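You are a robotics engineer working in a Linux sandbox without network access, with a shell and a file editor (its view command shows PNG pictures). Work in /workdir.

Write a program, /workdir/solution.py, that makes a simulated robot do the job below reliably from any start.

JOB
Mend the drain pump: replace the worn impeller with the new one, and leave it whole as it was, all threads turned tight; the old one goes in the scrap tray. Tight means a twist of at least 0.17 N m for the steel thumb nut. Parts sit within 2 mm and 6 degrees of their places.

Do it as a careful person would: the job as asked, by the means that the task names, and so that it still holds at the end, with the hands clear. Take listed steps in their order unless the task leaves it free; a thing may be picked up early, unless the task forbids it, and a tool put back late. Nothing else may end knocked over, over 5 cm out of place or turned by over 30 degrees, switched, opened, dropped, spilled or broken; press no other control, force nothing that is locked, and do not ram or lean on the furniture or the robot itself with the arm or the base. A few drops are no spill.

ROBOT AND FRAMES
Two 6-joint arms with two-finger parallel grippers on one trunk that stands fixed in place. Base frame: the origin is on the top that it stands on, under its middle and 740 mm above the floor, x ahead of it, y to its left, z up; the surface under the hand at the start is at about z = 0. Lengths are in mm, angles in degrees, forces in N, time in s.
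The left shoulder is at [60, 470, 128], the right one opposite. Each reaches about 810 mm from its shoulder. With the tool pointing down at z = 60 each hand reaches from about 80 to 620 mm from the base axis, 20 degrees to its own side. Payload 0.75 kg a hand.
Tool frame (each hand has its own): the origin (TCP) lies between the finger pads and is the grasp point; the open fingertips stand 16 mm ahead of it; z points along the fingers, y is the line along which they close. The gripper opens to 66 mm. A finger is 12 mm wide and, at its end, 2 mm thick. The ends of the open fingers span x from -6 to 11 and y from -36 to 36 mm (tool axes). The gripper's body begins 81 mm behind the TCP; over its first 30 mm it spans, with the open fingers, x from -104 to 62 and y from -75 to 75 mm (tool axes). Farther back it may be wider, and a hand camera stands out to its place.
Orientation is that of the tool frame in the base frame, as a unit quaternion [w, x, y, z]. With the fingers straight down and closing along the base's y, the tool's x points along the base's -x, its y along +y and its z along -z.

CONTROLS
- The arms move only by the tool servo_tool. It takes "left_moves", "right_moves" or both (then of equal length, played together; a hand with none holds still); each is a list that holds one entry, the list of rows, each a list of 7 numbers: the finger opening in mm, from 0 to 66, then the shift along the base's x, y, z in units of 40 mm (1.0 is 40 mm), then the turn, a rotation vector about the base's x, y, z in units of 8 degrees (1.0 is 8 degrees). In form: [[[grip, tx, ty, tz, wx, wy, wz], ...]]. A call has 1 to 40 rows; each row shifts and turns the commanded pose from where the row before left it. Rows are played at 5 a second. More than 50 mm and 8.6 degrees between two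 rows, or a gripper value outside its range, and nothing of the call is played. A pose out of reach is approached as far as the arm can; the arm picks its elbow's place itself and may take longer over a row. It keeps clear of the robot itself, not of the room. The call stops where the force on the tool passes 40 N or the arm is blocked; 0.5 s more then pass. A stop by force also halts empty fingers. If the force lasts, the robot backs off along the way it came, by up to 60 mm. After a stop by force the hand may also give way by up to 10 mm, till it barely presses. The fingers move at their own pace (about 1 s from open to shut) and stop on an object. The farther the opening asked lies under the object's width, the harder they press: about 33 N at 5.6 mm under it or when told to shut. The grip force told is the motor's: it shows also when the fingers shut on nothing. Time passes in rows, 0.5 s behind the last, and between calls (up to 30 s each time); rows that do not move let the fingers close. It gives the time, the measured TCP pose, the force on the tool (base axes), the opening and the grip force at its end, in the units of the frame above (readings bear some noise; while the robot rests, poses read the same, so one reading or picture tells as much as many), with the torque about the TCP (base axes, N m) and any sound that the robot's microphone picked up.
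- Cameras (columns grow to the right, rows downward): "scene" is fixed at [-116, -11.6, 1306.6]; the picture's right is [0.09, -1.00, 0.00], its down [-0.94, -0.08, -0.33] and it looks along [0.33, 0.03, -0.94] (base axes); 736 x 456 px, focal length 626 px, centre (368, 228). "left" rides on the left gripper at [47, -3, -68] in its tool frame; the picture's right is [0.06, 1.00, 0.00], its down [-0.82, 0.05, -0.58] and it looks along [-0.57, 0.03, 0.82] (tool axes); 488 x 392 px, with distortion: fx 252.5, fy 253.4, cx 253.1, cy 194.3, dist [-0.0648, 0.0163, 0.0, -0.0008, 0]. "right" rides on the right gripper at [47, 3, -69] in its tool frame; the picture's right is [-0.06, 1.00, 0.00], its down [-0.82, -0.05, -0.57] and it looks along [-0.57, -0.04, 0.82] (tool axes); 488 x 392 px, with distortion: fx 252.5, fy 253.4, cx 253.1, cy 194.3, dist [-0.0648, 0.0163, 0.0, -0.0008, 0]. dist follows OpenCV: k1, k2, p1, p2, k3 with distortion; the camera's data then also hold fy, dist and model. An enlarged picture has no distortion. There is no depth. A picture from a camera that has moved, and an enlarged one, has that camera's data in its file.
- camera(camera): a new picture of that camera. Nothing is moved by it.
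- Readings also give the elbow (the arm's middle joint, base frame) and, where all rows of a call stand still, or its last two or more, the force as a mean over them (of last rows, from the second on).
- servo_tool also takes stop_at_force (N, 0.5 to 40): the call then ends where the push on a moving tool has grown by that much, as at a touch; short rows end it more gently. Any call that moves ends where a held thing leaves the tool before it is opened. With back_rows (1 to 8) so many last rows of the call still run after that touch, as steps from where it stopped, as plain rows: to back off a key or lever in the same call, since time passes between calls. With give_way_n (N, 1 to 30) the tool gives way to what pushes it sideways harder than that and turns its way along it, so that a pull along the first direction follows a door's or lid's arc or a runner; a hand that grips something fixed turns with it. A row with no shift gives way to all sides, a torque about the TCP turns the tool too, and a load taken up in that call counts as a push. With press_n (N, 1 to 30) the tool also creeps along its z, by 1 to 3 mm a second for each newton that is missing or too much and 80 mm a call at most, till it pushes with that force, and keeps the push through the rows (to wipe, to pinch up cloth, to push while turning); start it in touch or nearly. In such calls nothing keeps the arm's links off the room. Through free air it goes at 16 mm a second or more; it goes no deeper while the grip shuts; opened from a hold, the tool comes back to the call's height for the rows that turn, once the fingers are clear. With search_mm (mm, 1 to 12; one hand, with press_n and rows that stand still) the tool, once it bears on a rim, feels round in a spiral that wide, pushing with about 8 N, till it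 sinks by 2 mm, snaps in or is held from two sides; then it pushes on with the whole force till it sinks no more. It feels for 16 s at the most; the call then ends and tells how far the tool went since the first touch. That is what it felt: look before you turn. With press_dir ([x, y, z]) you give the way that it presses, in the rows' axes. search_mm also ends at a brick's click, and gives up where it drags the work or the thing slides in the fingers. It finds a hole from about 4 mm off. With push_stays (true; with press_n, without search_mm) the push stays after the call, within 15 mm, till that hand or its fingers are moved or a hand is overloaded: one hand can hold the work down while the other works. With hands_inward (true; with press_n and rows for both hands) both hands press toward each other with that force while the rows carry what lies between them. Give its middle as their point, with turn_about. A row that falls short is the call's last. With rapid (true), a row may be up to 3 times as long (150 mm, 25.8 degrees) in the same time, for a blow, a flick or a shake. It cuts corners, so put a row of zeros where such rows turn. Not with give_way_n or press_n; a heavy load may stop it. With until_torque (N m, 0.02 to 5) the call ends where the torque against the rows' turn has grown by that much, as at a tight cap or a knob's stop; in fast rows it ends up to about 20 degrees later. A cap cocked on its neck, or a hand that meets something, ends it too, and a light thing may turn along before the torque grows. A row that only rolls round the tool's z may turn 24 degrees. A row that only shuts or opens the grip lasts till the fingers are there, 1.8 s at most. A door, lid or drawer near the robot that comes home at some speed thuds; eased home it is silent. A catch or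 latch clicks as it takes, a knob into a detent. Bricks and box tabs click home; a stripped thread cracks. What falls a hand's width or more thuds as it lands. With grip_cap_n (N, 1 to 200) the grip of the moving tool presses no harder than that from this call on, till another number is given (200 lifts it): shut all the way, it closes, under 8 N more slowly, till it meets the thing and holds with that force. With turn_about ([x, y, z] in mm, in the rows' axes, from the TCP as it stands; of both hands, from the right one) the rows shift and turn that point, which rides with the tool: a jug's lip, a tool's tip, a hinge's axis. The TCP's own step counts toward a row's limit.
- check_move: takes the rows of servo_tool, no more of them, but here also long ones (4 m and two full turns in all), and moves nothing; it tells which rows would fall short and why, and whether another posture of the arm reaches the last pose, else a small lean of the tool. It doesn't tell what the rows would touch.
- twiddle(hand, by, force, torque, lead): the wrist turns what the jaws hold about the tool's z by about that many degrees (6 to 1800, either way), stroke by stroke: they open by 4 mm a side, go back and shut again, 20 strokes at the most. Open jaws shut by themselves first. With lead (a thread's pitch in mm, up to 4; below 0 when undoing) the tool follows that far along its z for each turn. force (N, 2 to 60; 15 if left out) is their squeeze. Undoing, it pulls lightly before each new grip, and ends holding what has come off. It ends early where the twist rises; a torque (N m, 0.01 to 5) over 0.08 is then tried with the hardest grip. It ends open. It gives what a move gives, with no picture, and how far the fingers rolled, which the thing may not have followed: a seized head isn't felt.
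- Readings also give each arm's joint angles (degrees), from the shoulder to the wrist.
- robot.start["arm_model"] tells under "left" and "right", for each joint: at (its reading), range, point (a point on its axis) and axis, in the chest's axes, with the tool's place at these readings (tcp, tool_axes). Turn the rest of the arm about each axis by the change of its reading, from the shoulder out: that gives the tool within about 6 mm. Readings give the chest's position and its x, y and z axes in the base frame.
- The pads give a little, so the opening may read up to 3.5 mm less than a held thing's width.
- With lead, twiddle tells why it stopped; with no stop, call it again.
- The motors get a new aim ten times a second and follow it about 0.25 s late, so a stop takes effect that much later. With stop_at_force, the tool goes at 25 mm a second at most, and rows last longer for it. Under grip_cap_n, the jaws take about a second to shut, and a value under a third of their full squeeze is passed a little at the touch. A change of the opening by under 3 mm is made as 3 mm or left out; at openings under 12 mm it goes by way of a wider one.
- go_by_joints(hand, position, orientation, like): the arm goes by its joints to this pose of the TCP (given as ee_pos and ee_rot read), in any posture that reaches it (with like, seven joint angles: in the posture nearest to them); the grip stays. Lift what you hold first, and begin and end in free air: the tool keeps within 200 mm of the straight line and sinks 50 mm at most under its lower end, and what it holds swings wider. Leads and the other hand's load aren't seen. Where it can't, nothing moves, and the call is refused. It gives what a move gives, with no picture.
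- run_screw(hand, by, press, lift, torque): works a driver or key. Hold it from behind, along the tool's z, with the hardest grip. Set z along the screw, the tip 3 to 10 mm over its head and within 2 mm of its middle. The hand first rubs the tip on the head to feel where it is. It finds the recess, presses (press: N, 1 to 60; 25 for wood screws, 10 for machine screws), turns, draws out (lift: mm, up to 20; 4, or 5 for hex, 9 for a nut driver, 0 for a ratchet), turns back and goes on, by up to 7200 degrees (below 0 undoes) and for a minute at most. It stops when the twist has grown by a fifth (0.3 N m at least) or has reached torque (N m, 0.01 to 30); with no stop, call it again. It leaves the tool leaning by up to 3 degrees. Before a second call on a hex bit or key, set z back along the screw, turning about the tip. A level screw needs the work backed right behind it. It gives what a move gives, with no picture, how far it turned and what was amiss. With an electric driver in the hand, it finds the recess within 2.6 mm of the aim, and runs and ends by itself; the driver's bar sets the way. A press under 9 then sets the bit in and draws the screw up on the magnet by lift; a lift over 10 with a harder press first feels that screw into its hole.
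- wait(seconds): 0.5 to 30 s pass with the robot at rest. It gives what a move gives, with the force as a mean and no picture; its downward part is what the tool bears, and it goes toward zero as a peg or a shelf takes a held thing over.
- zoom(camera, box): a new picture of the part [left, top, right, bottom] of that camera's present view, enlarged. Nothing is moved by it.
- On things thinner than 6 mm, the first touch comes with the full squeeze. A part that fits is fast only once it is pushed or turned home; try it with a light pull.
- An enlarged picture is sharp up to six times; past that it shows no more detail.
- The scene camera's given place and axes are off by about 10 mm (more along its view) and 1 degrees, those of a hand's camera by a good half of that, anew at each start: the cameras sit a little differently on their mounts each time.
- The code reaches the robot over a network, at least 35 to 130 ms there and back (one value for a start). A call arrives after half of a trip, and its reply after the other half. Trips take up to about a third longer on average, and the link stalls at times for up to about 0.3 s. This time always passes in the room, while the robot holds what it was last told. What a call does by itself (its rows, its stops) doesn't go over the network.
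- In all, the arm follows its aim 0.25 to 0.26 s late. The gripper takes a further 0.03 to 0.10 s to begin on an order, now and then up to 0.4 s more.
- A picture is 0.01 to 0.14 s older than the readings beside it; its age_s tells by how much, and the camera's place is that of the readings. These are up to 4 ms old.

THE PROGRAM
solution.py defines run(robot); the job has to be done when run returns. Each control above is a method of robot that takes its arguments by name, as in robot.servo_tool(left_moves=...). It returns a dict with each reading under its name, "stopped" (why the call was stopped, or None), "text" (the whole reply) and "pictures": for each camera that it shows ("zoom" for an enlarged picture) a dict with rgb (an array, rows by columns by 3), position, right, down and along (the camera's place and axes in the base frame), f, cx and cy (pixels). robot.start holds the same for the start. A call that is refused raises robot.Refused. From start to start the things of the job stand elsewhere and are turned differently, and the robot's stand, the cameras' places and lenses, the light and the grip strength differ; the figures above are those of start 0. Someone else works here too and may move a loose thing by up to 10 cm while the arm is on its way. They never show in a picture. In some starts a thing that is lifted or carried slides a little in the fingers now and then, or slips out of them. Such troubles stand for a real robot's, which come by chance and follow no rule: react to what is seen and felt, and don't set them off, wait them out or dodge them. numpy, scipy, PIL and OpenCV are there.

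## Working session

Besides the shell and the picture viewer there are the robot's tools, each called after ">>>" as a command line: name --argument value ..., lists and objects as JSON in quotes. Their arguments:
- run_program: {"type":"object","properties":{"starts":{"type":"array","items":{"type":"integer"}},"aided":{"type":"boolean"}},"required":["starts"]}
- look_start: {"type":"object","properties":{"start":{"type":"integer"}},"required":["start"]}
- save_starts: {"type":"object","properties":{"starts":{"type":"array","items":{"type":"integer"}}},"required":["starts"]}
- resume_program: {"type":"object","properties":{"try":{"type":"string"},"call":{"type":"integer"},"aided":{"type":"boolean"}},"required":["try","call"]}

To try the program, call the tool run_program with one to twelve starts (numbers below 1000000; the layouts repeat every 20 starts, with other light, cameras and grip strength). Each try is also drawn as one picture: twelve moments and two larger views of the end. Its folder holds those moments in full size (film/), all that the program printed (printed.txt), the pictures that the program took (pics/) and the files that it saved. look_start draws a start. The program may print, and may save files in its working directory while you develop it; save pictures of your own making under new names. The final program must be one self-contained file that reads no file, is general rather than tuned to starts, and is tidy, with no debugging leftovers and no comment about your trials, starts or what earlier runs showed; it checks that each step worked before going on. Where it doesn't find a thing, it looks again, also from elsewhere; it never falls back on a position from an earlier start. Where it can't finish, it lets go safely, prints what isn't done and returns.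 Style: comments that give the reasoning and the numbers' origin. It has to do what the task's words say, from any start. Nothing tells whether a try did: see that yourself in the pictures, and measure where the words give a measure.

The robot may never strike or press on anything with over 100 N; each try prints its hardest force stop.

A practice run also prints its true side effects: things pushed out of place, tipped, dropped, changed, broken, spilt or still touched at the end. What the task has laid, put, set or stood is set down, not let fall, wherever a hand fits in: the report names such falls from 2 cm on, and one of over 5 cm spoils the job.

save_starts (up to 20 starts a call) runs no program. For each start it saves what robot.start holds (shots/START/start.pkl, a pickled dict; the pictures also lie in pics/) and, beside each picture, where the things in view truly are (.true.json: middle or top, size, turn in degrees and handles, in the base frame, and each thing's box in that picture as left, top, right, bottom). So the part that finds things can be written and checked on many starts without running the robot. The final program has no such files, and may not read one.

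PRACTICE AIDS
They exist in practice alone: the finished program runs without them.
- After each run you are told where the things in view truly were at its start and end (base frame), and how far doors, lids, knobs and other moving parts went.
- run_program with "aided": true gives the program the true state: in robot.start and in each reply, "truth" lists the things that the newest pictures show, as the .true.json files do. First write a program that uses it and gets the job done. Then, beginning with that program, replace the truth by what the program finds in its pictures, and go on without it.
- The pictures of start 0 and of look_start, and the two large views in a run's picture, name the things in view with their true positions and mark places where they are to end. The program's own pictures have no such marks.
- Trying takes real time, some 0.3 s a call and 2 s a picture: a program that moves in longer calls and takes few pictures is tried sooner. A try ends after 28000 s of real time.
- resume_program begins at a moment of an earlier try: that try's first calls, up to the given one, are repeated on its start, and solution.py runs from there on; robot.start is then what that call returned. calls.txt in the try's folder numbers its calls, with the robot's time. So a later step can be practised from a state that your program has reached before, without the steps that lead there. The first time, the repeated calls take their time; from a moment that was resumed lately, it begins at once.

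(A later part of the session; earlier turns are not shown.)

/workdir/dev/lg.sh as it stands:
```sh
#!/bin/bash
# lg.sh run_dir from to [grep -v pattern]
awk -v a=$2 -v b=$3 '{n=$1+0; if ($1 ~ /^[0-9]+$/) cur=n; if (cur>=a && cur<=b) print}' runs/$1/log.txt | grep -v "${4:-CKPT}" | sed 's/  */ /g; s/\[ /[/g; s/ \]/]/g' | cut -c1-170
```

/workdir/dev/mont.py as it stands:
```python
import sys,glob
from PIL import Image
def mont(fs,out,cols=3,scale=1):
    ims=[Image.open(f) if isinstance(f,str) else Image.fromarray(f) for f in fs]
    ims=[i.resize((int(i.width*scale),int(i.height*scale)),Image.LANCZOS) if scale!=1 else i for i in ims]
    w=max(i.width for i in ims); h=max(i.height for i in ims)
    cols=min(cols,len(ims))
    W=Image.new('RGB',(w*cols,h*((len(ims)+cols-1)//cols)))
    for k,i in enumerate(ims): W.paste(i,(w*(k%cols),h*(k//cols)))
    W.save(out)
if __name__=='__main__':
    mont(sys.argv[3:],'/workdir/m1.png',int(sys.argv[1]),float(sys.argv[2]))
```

>>> run_program --starts '[0,3,7,10,13,15]' --aided true

```text
start 0: the program ran to its end; ended at 682 s after 428 calls; force stops 0; side effects: none; picture: runs/030_start0/film.png
truly, at the start (base frame, mm): pump motor middle [369.0, -5.0, 56.0], turned -48.0 degrees; new impeller middle [316.0, 343.0, 18.0], turned -96.0 degrees; lint strainer middle [366.0, -7.0, 95.0], turned -48.0 degrees; pump cover middle [366.0, -7.0, 113.0], turned -48.0 degrees; steel thumb nut middle [326.0, 38.0, 103.0], turned -48.0 degrees; steel thumb nut middle [406.0, -52.0, 103.0], turned -48.0 degrees; scrap tray top [316.0, -222.0, 4.0], turned -90.0 degrees; scrap tray middle [316.0, -222.0, 18.0], turned -90.0 degrees; pump leaflet middle [587.0, 20.0, 133.0], turned -90.0 degrees; pump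 parts tray middle [313.0, 404.0, 8.0], turned -96.0 degrees
truly, at the end (base frame, mm): pump motor middle [366.0, -10.0, 56.0], turned -51.0 degrees; new impeller middle [363.0, -12.0, 82.0], turned -159.0 degrees; lint strainer middle [459.0, -240.0, 13.0], turned -77.0 degrees; pump cover middle [163.0, -128.0, 24.0], turned -35.0 degrees; steel thumb nut middle [259.0, -53.0, 9.0], turned 78.0 degrees; steel thumb nut middle [226.0, 49.0, 9.0], turned 99.0 degrees; worn impeller middle [315.0, -223.0, 18.0], turned -63.0 degrees; scrap tray top [316.0, -222.0, 4.0], turned -90.0 degrees; pump leaflet middle [587.0, 20.0, 133.0], turned -90.0 degrees; scrap tray middle [316.0, -222.0, 18.0], turned -90.0 degrees; pump parts tray middle [313.0, 404.0, 8.0], turned -96.0 degrees
TROUBLE the new impeller does not sit right (6, 'put_on', 'new impeller') 428

start 3: the program ran to its end; ended at 852 s after 601 calls; force stops 0; side effects: none; picture: runs/030_start3/film.png
truly, at the start (base frame, mm): pump motor middle [328.0, 104.0, 56.0], turned -115.0 degrees; new impeller middle [329.0, 341.0, 18.0], turned -94.0 degrees; lint strainer middle [324.0, 105.0, 95.0], turned -115.0 degrees; pump cover middle [324.0, 105.0, 113.0], turned -115.0 degrees; steel thumb nut middle [350.0, 160.0, 103.0], turned -115.0 degrees; steel thumb nut middle [299.0, 51.0, 103.0], turned -115.0 degrees; scrap tray top [406.0, -217.0, 4.0], turned -109.0 degrees; scrap tray middle [406.0, -217.0, 18.0], turned -109.0 degrees; pump parts tray middle [324.0, 401.0, 8.0], turned -94.0 degrees; pump leaflet middle [606.0, 120.0, 133.0], turned -95.0 degrees
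truly, at the end (base frame, mm): pump motor middle [326.0, 105.0, 56.0], turned -115.0 degrees; lint strainer middle [323.0, 107.0, 95.0], turned -115.0 degrees; pump cover middle [324.0, 107.0, 113.0], turned -115.0 degrees; steel thumb nut middle [298.0, 52.0, 103.0], turned -53.0 degrees; steel thumb nut middle [348.0, 161.0, 103.0], turned 14.0 degrees; worn impeller middle [407.0, -216.0, 18.0], turned 180.0 degrees; scrap tray top [406.0, -217.0, 4.0], turned -109.0 degrees; pump parts tray middle [324.0, 401.0, 8.0], turned -94.0 degrees; scrap tray middle [406.0, -217.0, 18.0], turned -109.0 degrees
MISHAP 382 Lost do>screw_on>put_on>fetch>take>reach_for>see
MISHAP 488 Lost do>screw_on>put_on>fetch>take>reach_for>see
DONE

start 7: the program ran to its end; ended at 922 s after 688 calls; force stops 0; side effects: none; picture: runs/030_start7/film.png
truly, at the start (base frame, mm): pump motor middle [379.0, -63.0, 56.0], turned -45.0 degrees; new impeller middle [348.0, 277.0, 18.0], turned -98.0 degrees; lint strainer middle [376.0, -65.0, 95.0], turned -45.0 degrees; pump cover middle [376.0, -65.0, 113.0], turned -45.0 degrees; steel thumb nut middle [334.0, -23.0, 103.0], turned -45.0 degrees; steel thumb nut middle [419.0, -107.0, 103.0], turned -45.0 degrees; scrap tray top [417.0, -267.0, 4.0], turned -100.0 degrees; scrap tray middle [417.0, -267.0, 18.0], turned -100.0 degrees; pump leaflet middle [627.0, 4.0, 133.0], turned -90.0 degrees; pump parts tray middle [346.0, 337.0, 8.0], turned -98.0 degrees
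truly, at the end (base frame, mm): pump motor middle [374.0, -72.0, 56.0], turned -46.0 degrees; lint strainer middle [371.0, -75.0, 95.0], turned -48.0 degrees; pump cover middle [371.0, -75.0, 113.0], turned -46.0 degrees; steel thumb nut middle [330.0, -31.0, 103.0], turned 17.0 degrees; steel thumb nut middle [412.0, -118.0, 103.0], turned 14.0 degrees; worn impeller middle [417.0, -265.0, 18.0], turned -69.0 degrees; scrap tray top [417.0, -267.0, 4.0], turned -100.0 degrees; pump parts tray middle [346.0, 337.0, 8.0], turned -98.0 degrees; scrap tray middle [417.0, -267.0, 18.0], turned -100.0 degrees
MISHAP 352 Lost do>put_on>fetch>take>reach_for>see
DONE

start 10: the program ran to its end; ended at 834 s after 589 calls; force stops 0; side effects: drain nut is still touched; picture: runs/030_start10/film.png
truly, at the start (base frame, mm): pump motor middle [284.0, -49.0, 56.0], turned -131.0 degrees; new impeller middle [345.0, 240.0, 18.0], turned -100.0 degrees; lint strainer middle [282.0, -47.0, 95.0], turned -131.0 degrees; pump cover middle [282.0, -47.0, 113.0], turned -131.0 degrees; steel thumb nut middle [321.0, -2.0, 103.0], turned -131.0 degrees; steel thumb nut middle [242.0, -92.0, 103.0], turned -131.0 degrees; scrap tray top [357.0, -347.0, 4.0], turned -88.0 degrees; pump leaflet middle [546.0, -95.0, 133.0], turned -90.0 degrees; scrap tray middle [357.0, -347.0, 18.0], turned -88.0 degrees; pump parts tray middle [346.0, 301.0, 8.0], turned -100.0 degrees
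truly, at the end (base frame, mm): pump motor middle [333.0, -408.0, 250.0], turned -172.0 degrees; lint strainer middle [356.0, -399.0, 281.0], turned -172.0 degrees; pump cover middle [366.0, -397.0, 296.0], turned -172.0 degrees; steel thumb nut middle [408.0, -391.0, 251.0], turned -99.0 degrees; steel thumb nut middle [318.0, -404.0, 330.0], turned -65.0 degrees; worn impeller middle [354.0, -348.0, 18.0], turned -167.0 degrees; scrap tray top [357.0, -347.0, 4.0], turned -88.0 degrees; scrap tray middle [357.0, -347.0, 18.0], turned -88.0 degrees; pump parts tray middle [346.0, 301.0, 8.0], turned -100.0 degrees
MISHAP 275 Lost do>put_on>fetch>take>reach_for>see
MISHAP 493 Lost do>screw_on>tighten>turn
MISHAP 577 Moved do>screw_on>put_on>insert>see_pump
TROUBLE the pump is not to be seen (10, 'screw_on', 'thumb nut') 589

start 13: the program ran to its end; ended at 700 s after 419 calls; force stops 0; side effects: none; picture: runs/030_start13/film.png
truly, at the start (base frame, mm): pump motor middle [224.0, -141.0, 56.0], turned -61.0 degrees; new impeller middle [306.0, 217.0, 18.0], turned -90.0 degrees; lint strainer middle [221.0, -143.0, 95.0], turned -61.0 degrees; pump cover middle [221.0, -143.0, 113.0], turned -61.0 degrees; steel thumb nut middle [192.0, -90.0, 103.0], turned -61.0 degrees; steel thumb nut middle [250.0, -195.0, 103.0], turned -61.0 degrees; scrap tray top [272.0, -342.0, 4.0], turned -88.0 degrees; pump parts tray middle [297.0, 277.0, 8.0], turned -90.0 degrees; scrap tray middle [272.0, -342.0, 18.0], turned -88.0 degrees; pump leaflet middle [509.0, -129.0, 133.0], turned -75.0 degrees
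truly, at the end (base frame, mm): pump motor middle [224.0, -141.0, 56.0], turned -61.0 degrees; new impeller middle [221.0, -143.0, 82.0], turned -148.0 degrees; lint strainer middle [169.0, 55.0, 13.0], turned -43.0 degrees; pump cover middle [421.0, -431.0, 24.0], turned -120.0 degrees; steel thumb nut middle [396.0, -297.0, 9.0], turned -7.0 degrees; worn impeller middle [268.0, -339.0, 18.0], turned -94.0 degrees; scrap tray top [272.0, -342.0, 4.0], turned -88.0 degrees; scrap tray middle [272.0, -342.0, 18.0], turned -88.0 degrees; pump leaflet middle [520.0, -125.0, 133.0], turned -72.0 degrees; pump parts tray middle [297.0, 277.0, 8.0], turned -90.0 degrees
TROUBLE the new impeller does not sit right (6, 'put_on', 'new impeller') 419

start 15: the program ran to its end; ended at 695 s after 443 calls; force stops 0; side effects: none; picture: runs/030_start15/film.png
truly, at the start (base frame, mm): pump motor middle [402.0, -40.0, 56.0], turned -118.0 degrees; new impeller middle [308.0, 298.0, 18.0], turned -98.0 degrees; lint strainer middle [399.0, -38.0, 95.0], turned -118.0 degrees; pump cover middle [399.0, -38.0, 113.0], turned -118.0 degrees; steel thumb nut middle [427.0, 15.0, 103.0], turned -118.0 degrees; steel thumb nut middle [371.0, -91.0, 103.0], turned -118.0 degrees; scrap tray top [367.0, -261.0, 4.0], turned -59.0 degrees; scrap tray middle [367.0, -261.0, 18.0], turned -59.0 degrees; pump leaflet middle [608.0, 30.0, 133.0], turned -89.0 degrees; pump parts tray middle [307.0, 359.0, 8.0], turned -98.0 degrees
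truly, at the end (base frame, mm): pump motor middle [400.0, -43.0, 56.0], turned -119.0 degrees; new impeller middle [397.0, -41.0, 82.0], turned -163.0 degrees; lint strainer middle [249.0, -133.0, 13.0], turned -109.0 degrees; pump cover middle [289.0, 10.0, 24.0], turned -105.0 degrees; steel thumb nut middle [369.0, 126.0, 9.0], turned 8.0 degrees; steel thumb nut middle [208.0, 66.0, 9.0], turned 37.0 degrees; worn impeller middle [366.0, -263.0, 18.0], turned -135.0 degrees; scrap tray top [367.0, -261.0, 4.0], turned -59.0 degrees; pump leaflet middle [608.0, 30.0, 133.0], turned -89.0 degrees; scrap tray middle [367.0, -261.0, 18.0], turned -59.0 degrees; pump parts tray middle [307.0, 359.0, 8.0], turned -98.0 degrees
TROUBLE the new impeller does not sit right (6, 'put_on', 'new impeller') 443
```

```bash
cd /workdir; for s in 0 13 15 3; do grep "fitted new" runs/030_start$s/log.txt | cut -c1-100; done; dev/lg.sh 030_start3 275 400 'CKPT\|tray\|trim\| pump ' | cut -c1-120
```

```text
320 485 fitted new impeller 0.87 [ 0.06 -0.68  1.77] 0.85
358 558 fitted new impeller 0.86 [ 0.17 -0.6   1.56] 0.15
395 621 fitted new impeller 0.91 [ 0.04 -0.29  1.59] 0.1
428 682 fitted new impeller 0.85 [ 0.08 -0.41  1.52] 0.06
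310 484 fitted new impeller 0.91 [ 0.1 -0.2  1.8] 0.1
344 552 fitted new impeller 0.9 [ 0.12 -0.39  1.53] 0.2
383 631 fitted new impeller 0.85 [0.1  0.01 1.37] 0.3
419 700 fitted new impeller 0.9 [ 0.15 -0.51  1.5 ] 0.06
318 491 fitted new impeller 0.89 [ 0.54 -0.4   1.41] 0.55
363 557 fitted new impeller 0.9 [ 0.46 -0.42  1.22] 0.34
399 621 fitted new impeller 0.89 [ 0.54 -0.16  1.85] 0.79
443 694 fitted new impeller 0.9 [ 0.43 -0.31  1.37] 0.35
291 437 fitted new impeller 0.93 [-0.46 -0.04  1.21] 0.27
326 501 fitted new impeller 0.94 [ 0.16 -0.06  0.9 ] 0.09
275 397 held 0.94 [-0.44 -0.03 11.53] [-0.55 0. 0.]
280 401 lined 5 18.31 [0.3 -0.25 0.] [-0.53 -0.05 0.01] [0.8 -0.6 1.4]
281 405 ease 10.51 [0.32 0.77] [1.2 0.2 1.1] 7 -0.8 0
282 410 ease 3.4 [0.92 0.55] [1.9 -1.6 1.3] 7 -0.91 0
283 414 ease -0.01 [0.39 0.28] [-0.3 1.4 8.] 7 2.68 0
284 419 ease -1.52 [0.51 0.53] [0. 2.7 10.2] 4 5.17 0
285 424 ease -3.13 [0.49 0.58] [-1.4 4.1 12.9] 4 7.56 0
286 428 ease -3.64 [0.08 0.64] [-1.1 1.6 13.7] 0 7.05 1
287 433 ease -3.63 [0.21 0.65] [-0.5 1.6 11.6] 0 7.06 2
291 437 fitted new impeller 0.93 [-0.46 -0.04 1.21] 0.27
302 448 pull 1.23 [1.3 0. -4.1]
303 451 pull 4.44 [1.7 -2.5 -0.6]
304 454 pull 7.35 [0.1 -1.3 -3.1]
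305 457 pull 9.95 [1.7 -1.2 -1.1]
306 460 pull 14.66 [1.3 -2.2 -1.]
307 463 pull 17.25 [0.9 -0.7 -1.]
310 466 held 0.88 [3.39 0.31 3.85] [0.35 1.41 -0.]
313 468 held 0.9 [0.4 -0.07 7.87] [0.2 -4.39 0.]
316 470 lined 3 19.59 [0.49 0.19 0.] [0.16 -0.02 0.07] [-3.2 3.1 -1.]
317 474 ease 15.58 [-0.89 0.84] [-2.6 2.5 4.3] 7 2.99 0
318 479 ease 5.93 [0.85 -0.32] [-3. 3.2 -0.3] 7 0.34 0
319 484 ease 1.59 [0.33 0.38] [-1.3 1.7 5.8] 7 3.0 0
320 488 ease 0.27 [0.06 0.78] [-2.3 3.3 10.3] 5.59 7.26 0
321 493 ease 0.06 [0.12 0.59] [-4. 5.3 7.8] 0.0 7.06 1
322 497 ease 0.06 [-0.17 0.99] [-4. 6.3 13.4] 4.06 11.12 2
326 501 fitted new impeller 0.94 [0.16 -0.06 0.9] 0.09
=== STAGE 7 put_on strainer 326 501
328 504 loose strainer 0.9 [266.27 -53.27 -0.21] [-0.07 -0.21 -0.43]
331 506 loose strainer 0.9 [266.34 -53.09 0.39] [0.08 0.19 0.6]
339 514 held 0.91 [0.2 -0.07 14.09] [0.15 -0.89 0.]
342 516 held 0.88 [0.26 -0.08 13.98] [0.05 -0.75 0.]
344 518 lined 2 8.18 [0.12 -0.6 0.] [-0.27 -0.29 -0.03] [2.6 -3.7 0.4]
345 520 ease 3.85 [-0.66 -0.13] [0.6 -0.5 0.1] 7 2.67 0
346 521 ease -0.36 [0.26 0.49] [0.7 -0.2 -1.] 7 5.46 0
347 522 ease -0.69 [-0.2 1.53] [1. -0.5 3.5] 4 9.12 1
351 526 fitted strainer 0.92 [-0.05 -0.36 -0.18] 0.12
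=== STAGE 8 put_on cover 351 526
353 528 loose cover 0.92 [209.12 146.77 0.01] [-0.25 0.21 -0.45]
357 532 loose cover 0.93 [209.49 146.76 0.33] [0.36 -0.01 0.32]
362 537 held 0.85 [0.39 -0.1 11.34] [0.17 -0.13 0.]
365 539 held 0.86 [0.4 -0.1 11.81] [0.09 0.01 -0.]
368 542 lined 3 21.95 [-0.42 -0.14 -0.] [-0.59 -0.25 0.32] [2.9 -3.9 0.5]
369 543 ease 15.03 [-0.1 -0.17] [3.2 -3.9 1.4] 7 0.08 0
370 544 ease 11.83 [0.03 -0.04] [1.9 -1.6 1.4] 7 3.88 0
371 546 ease 4.31 [0.04 -0.] [3.7 -2.8 0.1] 7 3.36 0
372 547 ease 0.09 [0.28 0.44] [2.7 -3.5 3.5] 7 6.14 0
373 548 ease -0.14 [-0.09 0.87] [1.4 -1.9 5.8] 4.09 10.0 1
377 552 fitted cover 0.87 [-0.42 0.14 -0.02] 0.13
=== STAGE 9 screw_on thumb nut 377 552
379 556 loose thumb nut 0.84 [391.18 415.72 3.15] [0.24 0.07 -0.93]
382 558 loose thumb nut 0.02 [396.59 418.86 3.06] [5.41 3.14 -0.09]
MISHAP 382 Lost do>screw_on>put_on>fetch>take>reach_for>see
387 566 found 0.92 [323. 107.75 29.98] [322.57 108.35 -0.65] -114.85 0.08
397 580 fitted thumb nut 0.35 [-0.1 -0.19 0.55] 0.65
399 583 loose thumb nut 0.89 [319.87 441.32 3.8] [-20.13 41.32 -0.2]
399 583 plan [406. -216. 0.] [('thumb', 'left', None), ('thumb', 'left', None), ('cover', 'left', None), ('strai', 'left
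```

```bash
cd /workdir && grep -h -B2 "^MISHAP \(488\)" runs/030_start3/log.txt | cut -c1-120; grep -h -B3 "^MISHAP 352" runs/030_start7/log.txt | cut -c1-120;  grep -h -B3 "^MISHAP 275" runs/030_start10/log.txt | cut -c1-120; python3 dev/mont.py 4 1 runs/030_start3/v/0382_loose.jpg runs/030_start3/v/0488_loose.jpg runs/030_start7/v/0352_loose.jpg runs/030_start10/v/0275_loose.jpg; dev/lg.sh 030_start10 440 580 'CKPT\|tray\|trim\| pump \|turn 16 2[23]' | cut -c1-140
```

```text
=== STAGE 10 screw_on thumb nut 486 697
488 701 loose thumb nut 0.18 [326.87 471.02   4.07] [ 7.3  30.18 -0.  ]
MISHAP 488 Lost do>screw_on>put_on>fetch>take>reach_for>see
CKPT 8 350
=== STAGE 8 put_on cover 350 504
352 507 loose cover 0.31 [ 268.29 -113.44    0.47] [-2.56 32.47  0.49]
MISHAP 352 Lost do>put_on>fetch>take>reach_for>see
271 409 loose new impeller 0.91 [160.35  16.2    2.55] [-1.11 -2.41  1.12]
274 412 trim 2 [-0.79 -0.68  1.99] [ 1.14 -0.2   0.03]
275 412 loose new impeller 0.09 [152.33   9.65   2.49] [-8.02 -6.55 -0.06]
MISHAP 275 Lost do>put_on>fetch>take>reach_for>see
442 625 fitted thumb nut 0.96 [-0.12 -0.83 6.74] 0.7
445 633 turn 330 22.8 0.06 [2.7 5. 2.9]
447 635 fitted thumb nut 0.95 [-0.17 -0.84 6.04] 0.72
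450 643 turn 330 22.8 0.1 [-0.8 -2.5 4.4]
452 645 fitted thumb nut 0.94 [-0.23 -0.81 5.03] 0.78
457 655 turn 330 22.8 0.04 [-1.1 -2.7 0.1]
459 658 fitted thumb nut 0.91 [-0.28 -0.8 3.96] 0.81
464 667 turn 330 22.8 0.07 [0.9 3.3 -0.2]
466 669 fitted thumb nut 0.96 [-0.25 -0.79 3.18] 0.7
469 677 turn 330 22.8 0.01 [-0.6 0.2 0.2]
471 680 fitted thumb nut 0.95 [-0.16 -0.78 2.32] 0.82
474 688 turn 330 22.8 0.05 [-1.7 -1.4 0.]
476 690 fitted thumb nut 0.96 [-0.32 -0.8 1.32] 0.49
479 697 turn 260.12 23.8 0.11 [-0.8 -1.1 -0.1]
481 699 fitted thumb nut 0.95 [-0.25 -0.75 0.7] 0.66
492 711 turn 16 20.5 0.08 [2.2 2.4 0.4]
493 712 turn 16 17.8 0.12 [2.8 1.6 -1.]
MISHAP 493 Lost do>screw_on>tighten>turn
498 723 found 0.88 [280.88 -53.16 29.43] [281.92 -50.48 -0.63] -133.92 0.13
508 739 fitted thumb nut 0.98 [-0.01 -0.59 1.54] 0.5
508 739 plan [354. -340. 0.] [('thumb', 'right', None), ('thumb', 'right', None), ('cover', 'right', None), ('strai', 'right', None), ('worn
523 752 fitted thumb nut 0.95 [-0.22 -0.75 0.78] 0.7
533 763 turn 3 22.4 0.37 [1.3 3.4 2.2]
533 763 tight 0.3 0.07
535 765 fitted thumb nut 0.96 [-0.16 -0.81 0.74] 0.56
=== STAGE 10 screw_on thumb nut 536 767
538 771 loose thumb nut 0.95 [487.18 -360.54 -2.11] [0.49 -0.14 -0.9]
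541 774 loose thumb nut 0.81 [486.97 -360.56 -1.22] [-0.21 -0.02 0.9]
546 779 held 0.83 [-0.2 0.04 7.44] [-0.16 0.22 0.]
549 783 held 0.81 [-0.46 0.04 7.77] [-0.29 -0.29 0.]
552 786 lined 3 20.79 [0.06 0.46 0.] [0.03 -0.14 0.02] [-0.3 0.4 -0.1]
553 787 ease 14.47 [0.79 -1.11] [-0.2 1.2 0.9] 7 0.67 0
554 788 ease 7.85 [1.1 -1.07] [-0.3 1.8 1.] 7 1.06 0
555 790 ease 6.75 [1.1 -1.15] [-1. -1.4 13.1] 5.85 5.81 0
556 791 ease 6.62 [1.05 -1.28] [0.1 -0.7 11.6] 0.0 5.68 1
560 796 fitted thumb nut 0.97 [-0.23 -0.74 7.22] 0.65
575 809 held 0.84 [-1.11 0.03 9.83] [-0.76 0.91 0.]
MISHAP 577 Moved do>screw_on>put_on>insert>see_pump
```

View /workdir/m1.png

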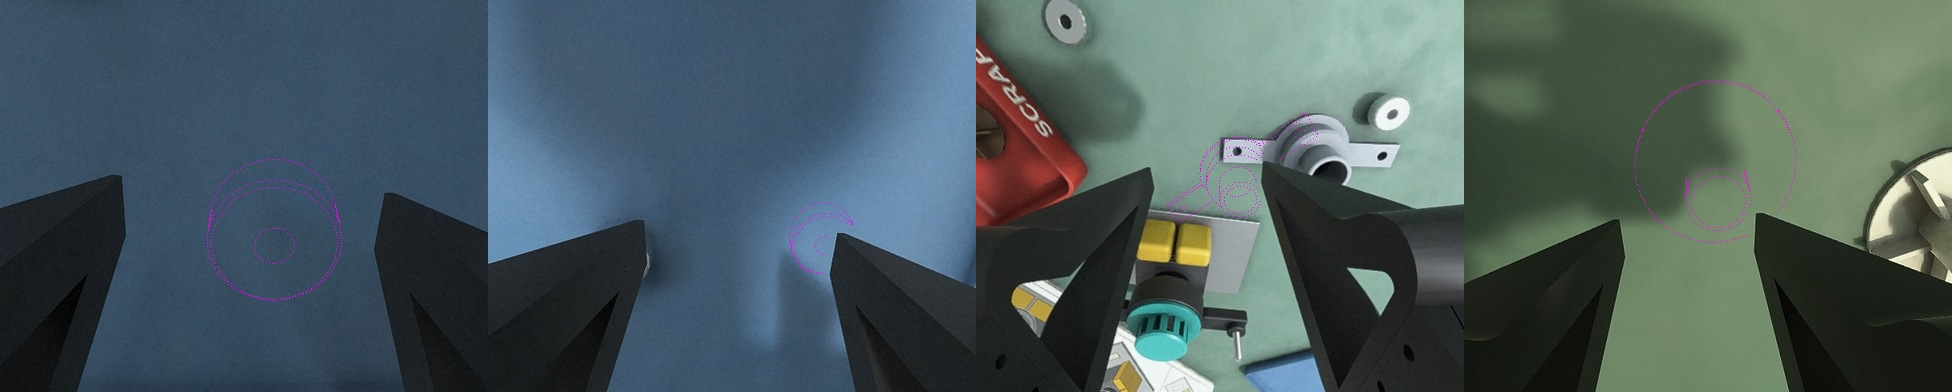

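```bash
cd /workdir; ls; ls src dev; wc -l src/*.py dev/*.py
```

```text
__pycache__
b.sh
dev
m1.png
m2.png
old
pics
runs
shots
solution.py
src
start0
dev:
Ts.pkl
a3.py
a4.py
arm.pkl
base.py
e1.py
e10.py
e11.py
e12.py
e13.py
e14.py
e15.py
e16.py
e17.py
e18.py
e19.py
e2.py
e20.py
e3.py
e4.py
e5.py
e6.py
e7.py
e8.py
e9.py
f1.py
f2.py
f3.py
full.py
g1.py
g2.py
geofit.py
hook.py
k1.py
kin.py
lay.py
lg.sh
lib.py
log.py
models.py
mont.py
off.py
prof.py
prof2.py
t1.py
t2.py
t3.py
t4.py
t5.py
t6.py
vis.py

src:
a_geom.py
b_models.py
c_vision.py
d_hand.py
e_job.py
f_work.py
    76 src/a_geom.py
   103 src/b_models.py
   265 src/c_vision.py
   372 src/d_hand.py
   273 src/e_job.py
   370 src/f_work.py
    24 dev/a3.py
    36 dev/a4.py
    42 dev/base.py
    20 dev/e1.py
    28 dev/e10.py
     8 dev/e11.py
    13 dev/e12.py
    14 dev/e13.py
    11 dev/e14.py
    13 dev/e15.py
    15 dev/e16.py
    28 dev/e17.py
    20 dev/e18.py
    24 dev/e19.py
    24 dev/e2.py
    12 dev/e20.py
    28 dev/e3.py
    29 dev/e4.py
    42 dev/e5.py
    23 dev/e6.py
    23 dev/e7.py
    26 dev/e8.py
    12 dev/e9.py
    47 dev/f1.py
    51 dev/f2.py
    22 dev/f3.py
     6 dev/full.py
    29 dev/g1.py
    10 dev/g2.py
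    36 dev/geofit.py
    81 dev/hook.py
    22 dev/k1.py
    18 dev/kin.py
    28 dev/lay.py
    63 dev/lib.py
     3 dev/log.py
    25 dev/models.py
    12 dev/mont.py
     5 dev/off.py
    23 dev/prof.py
     8 dev/prof2.py
    19 dev/t1.py
    10 dev/t2.py
     8 dev/t3.py
    21 dev/t4.py
     8 dev/t5.py
     7 dev/t6.py
   126 dev/vis.py
  2662 total
```

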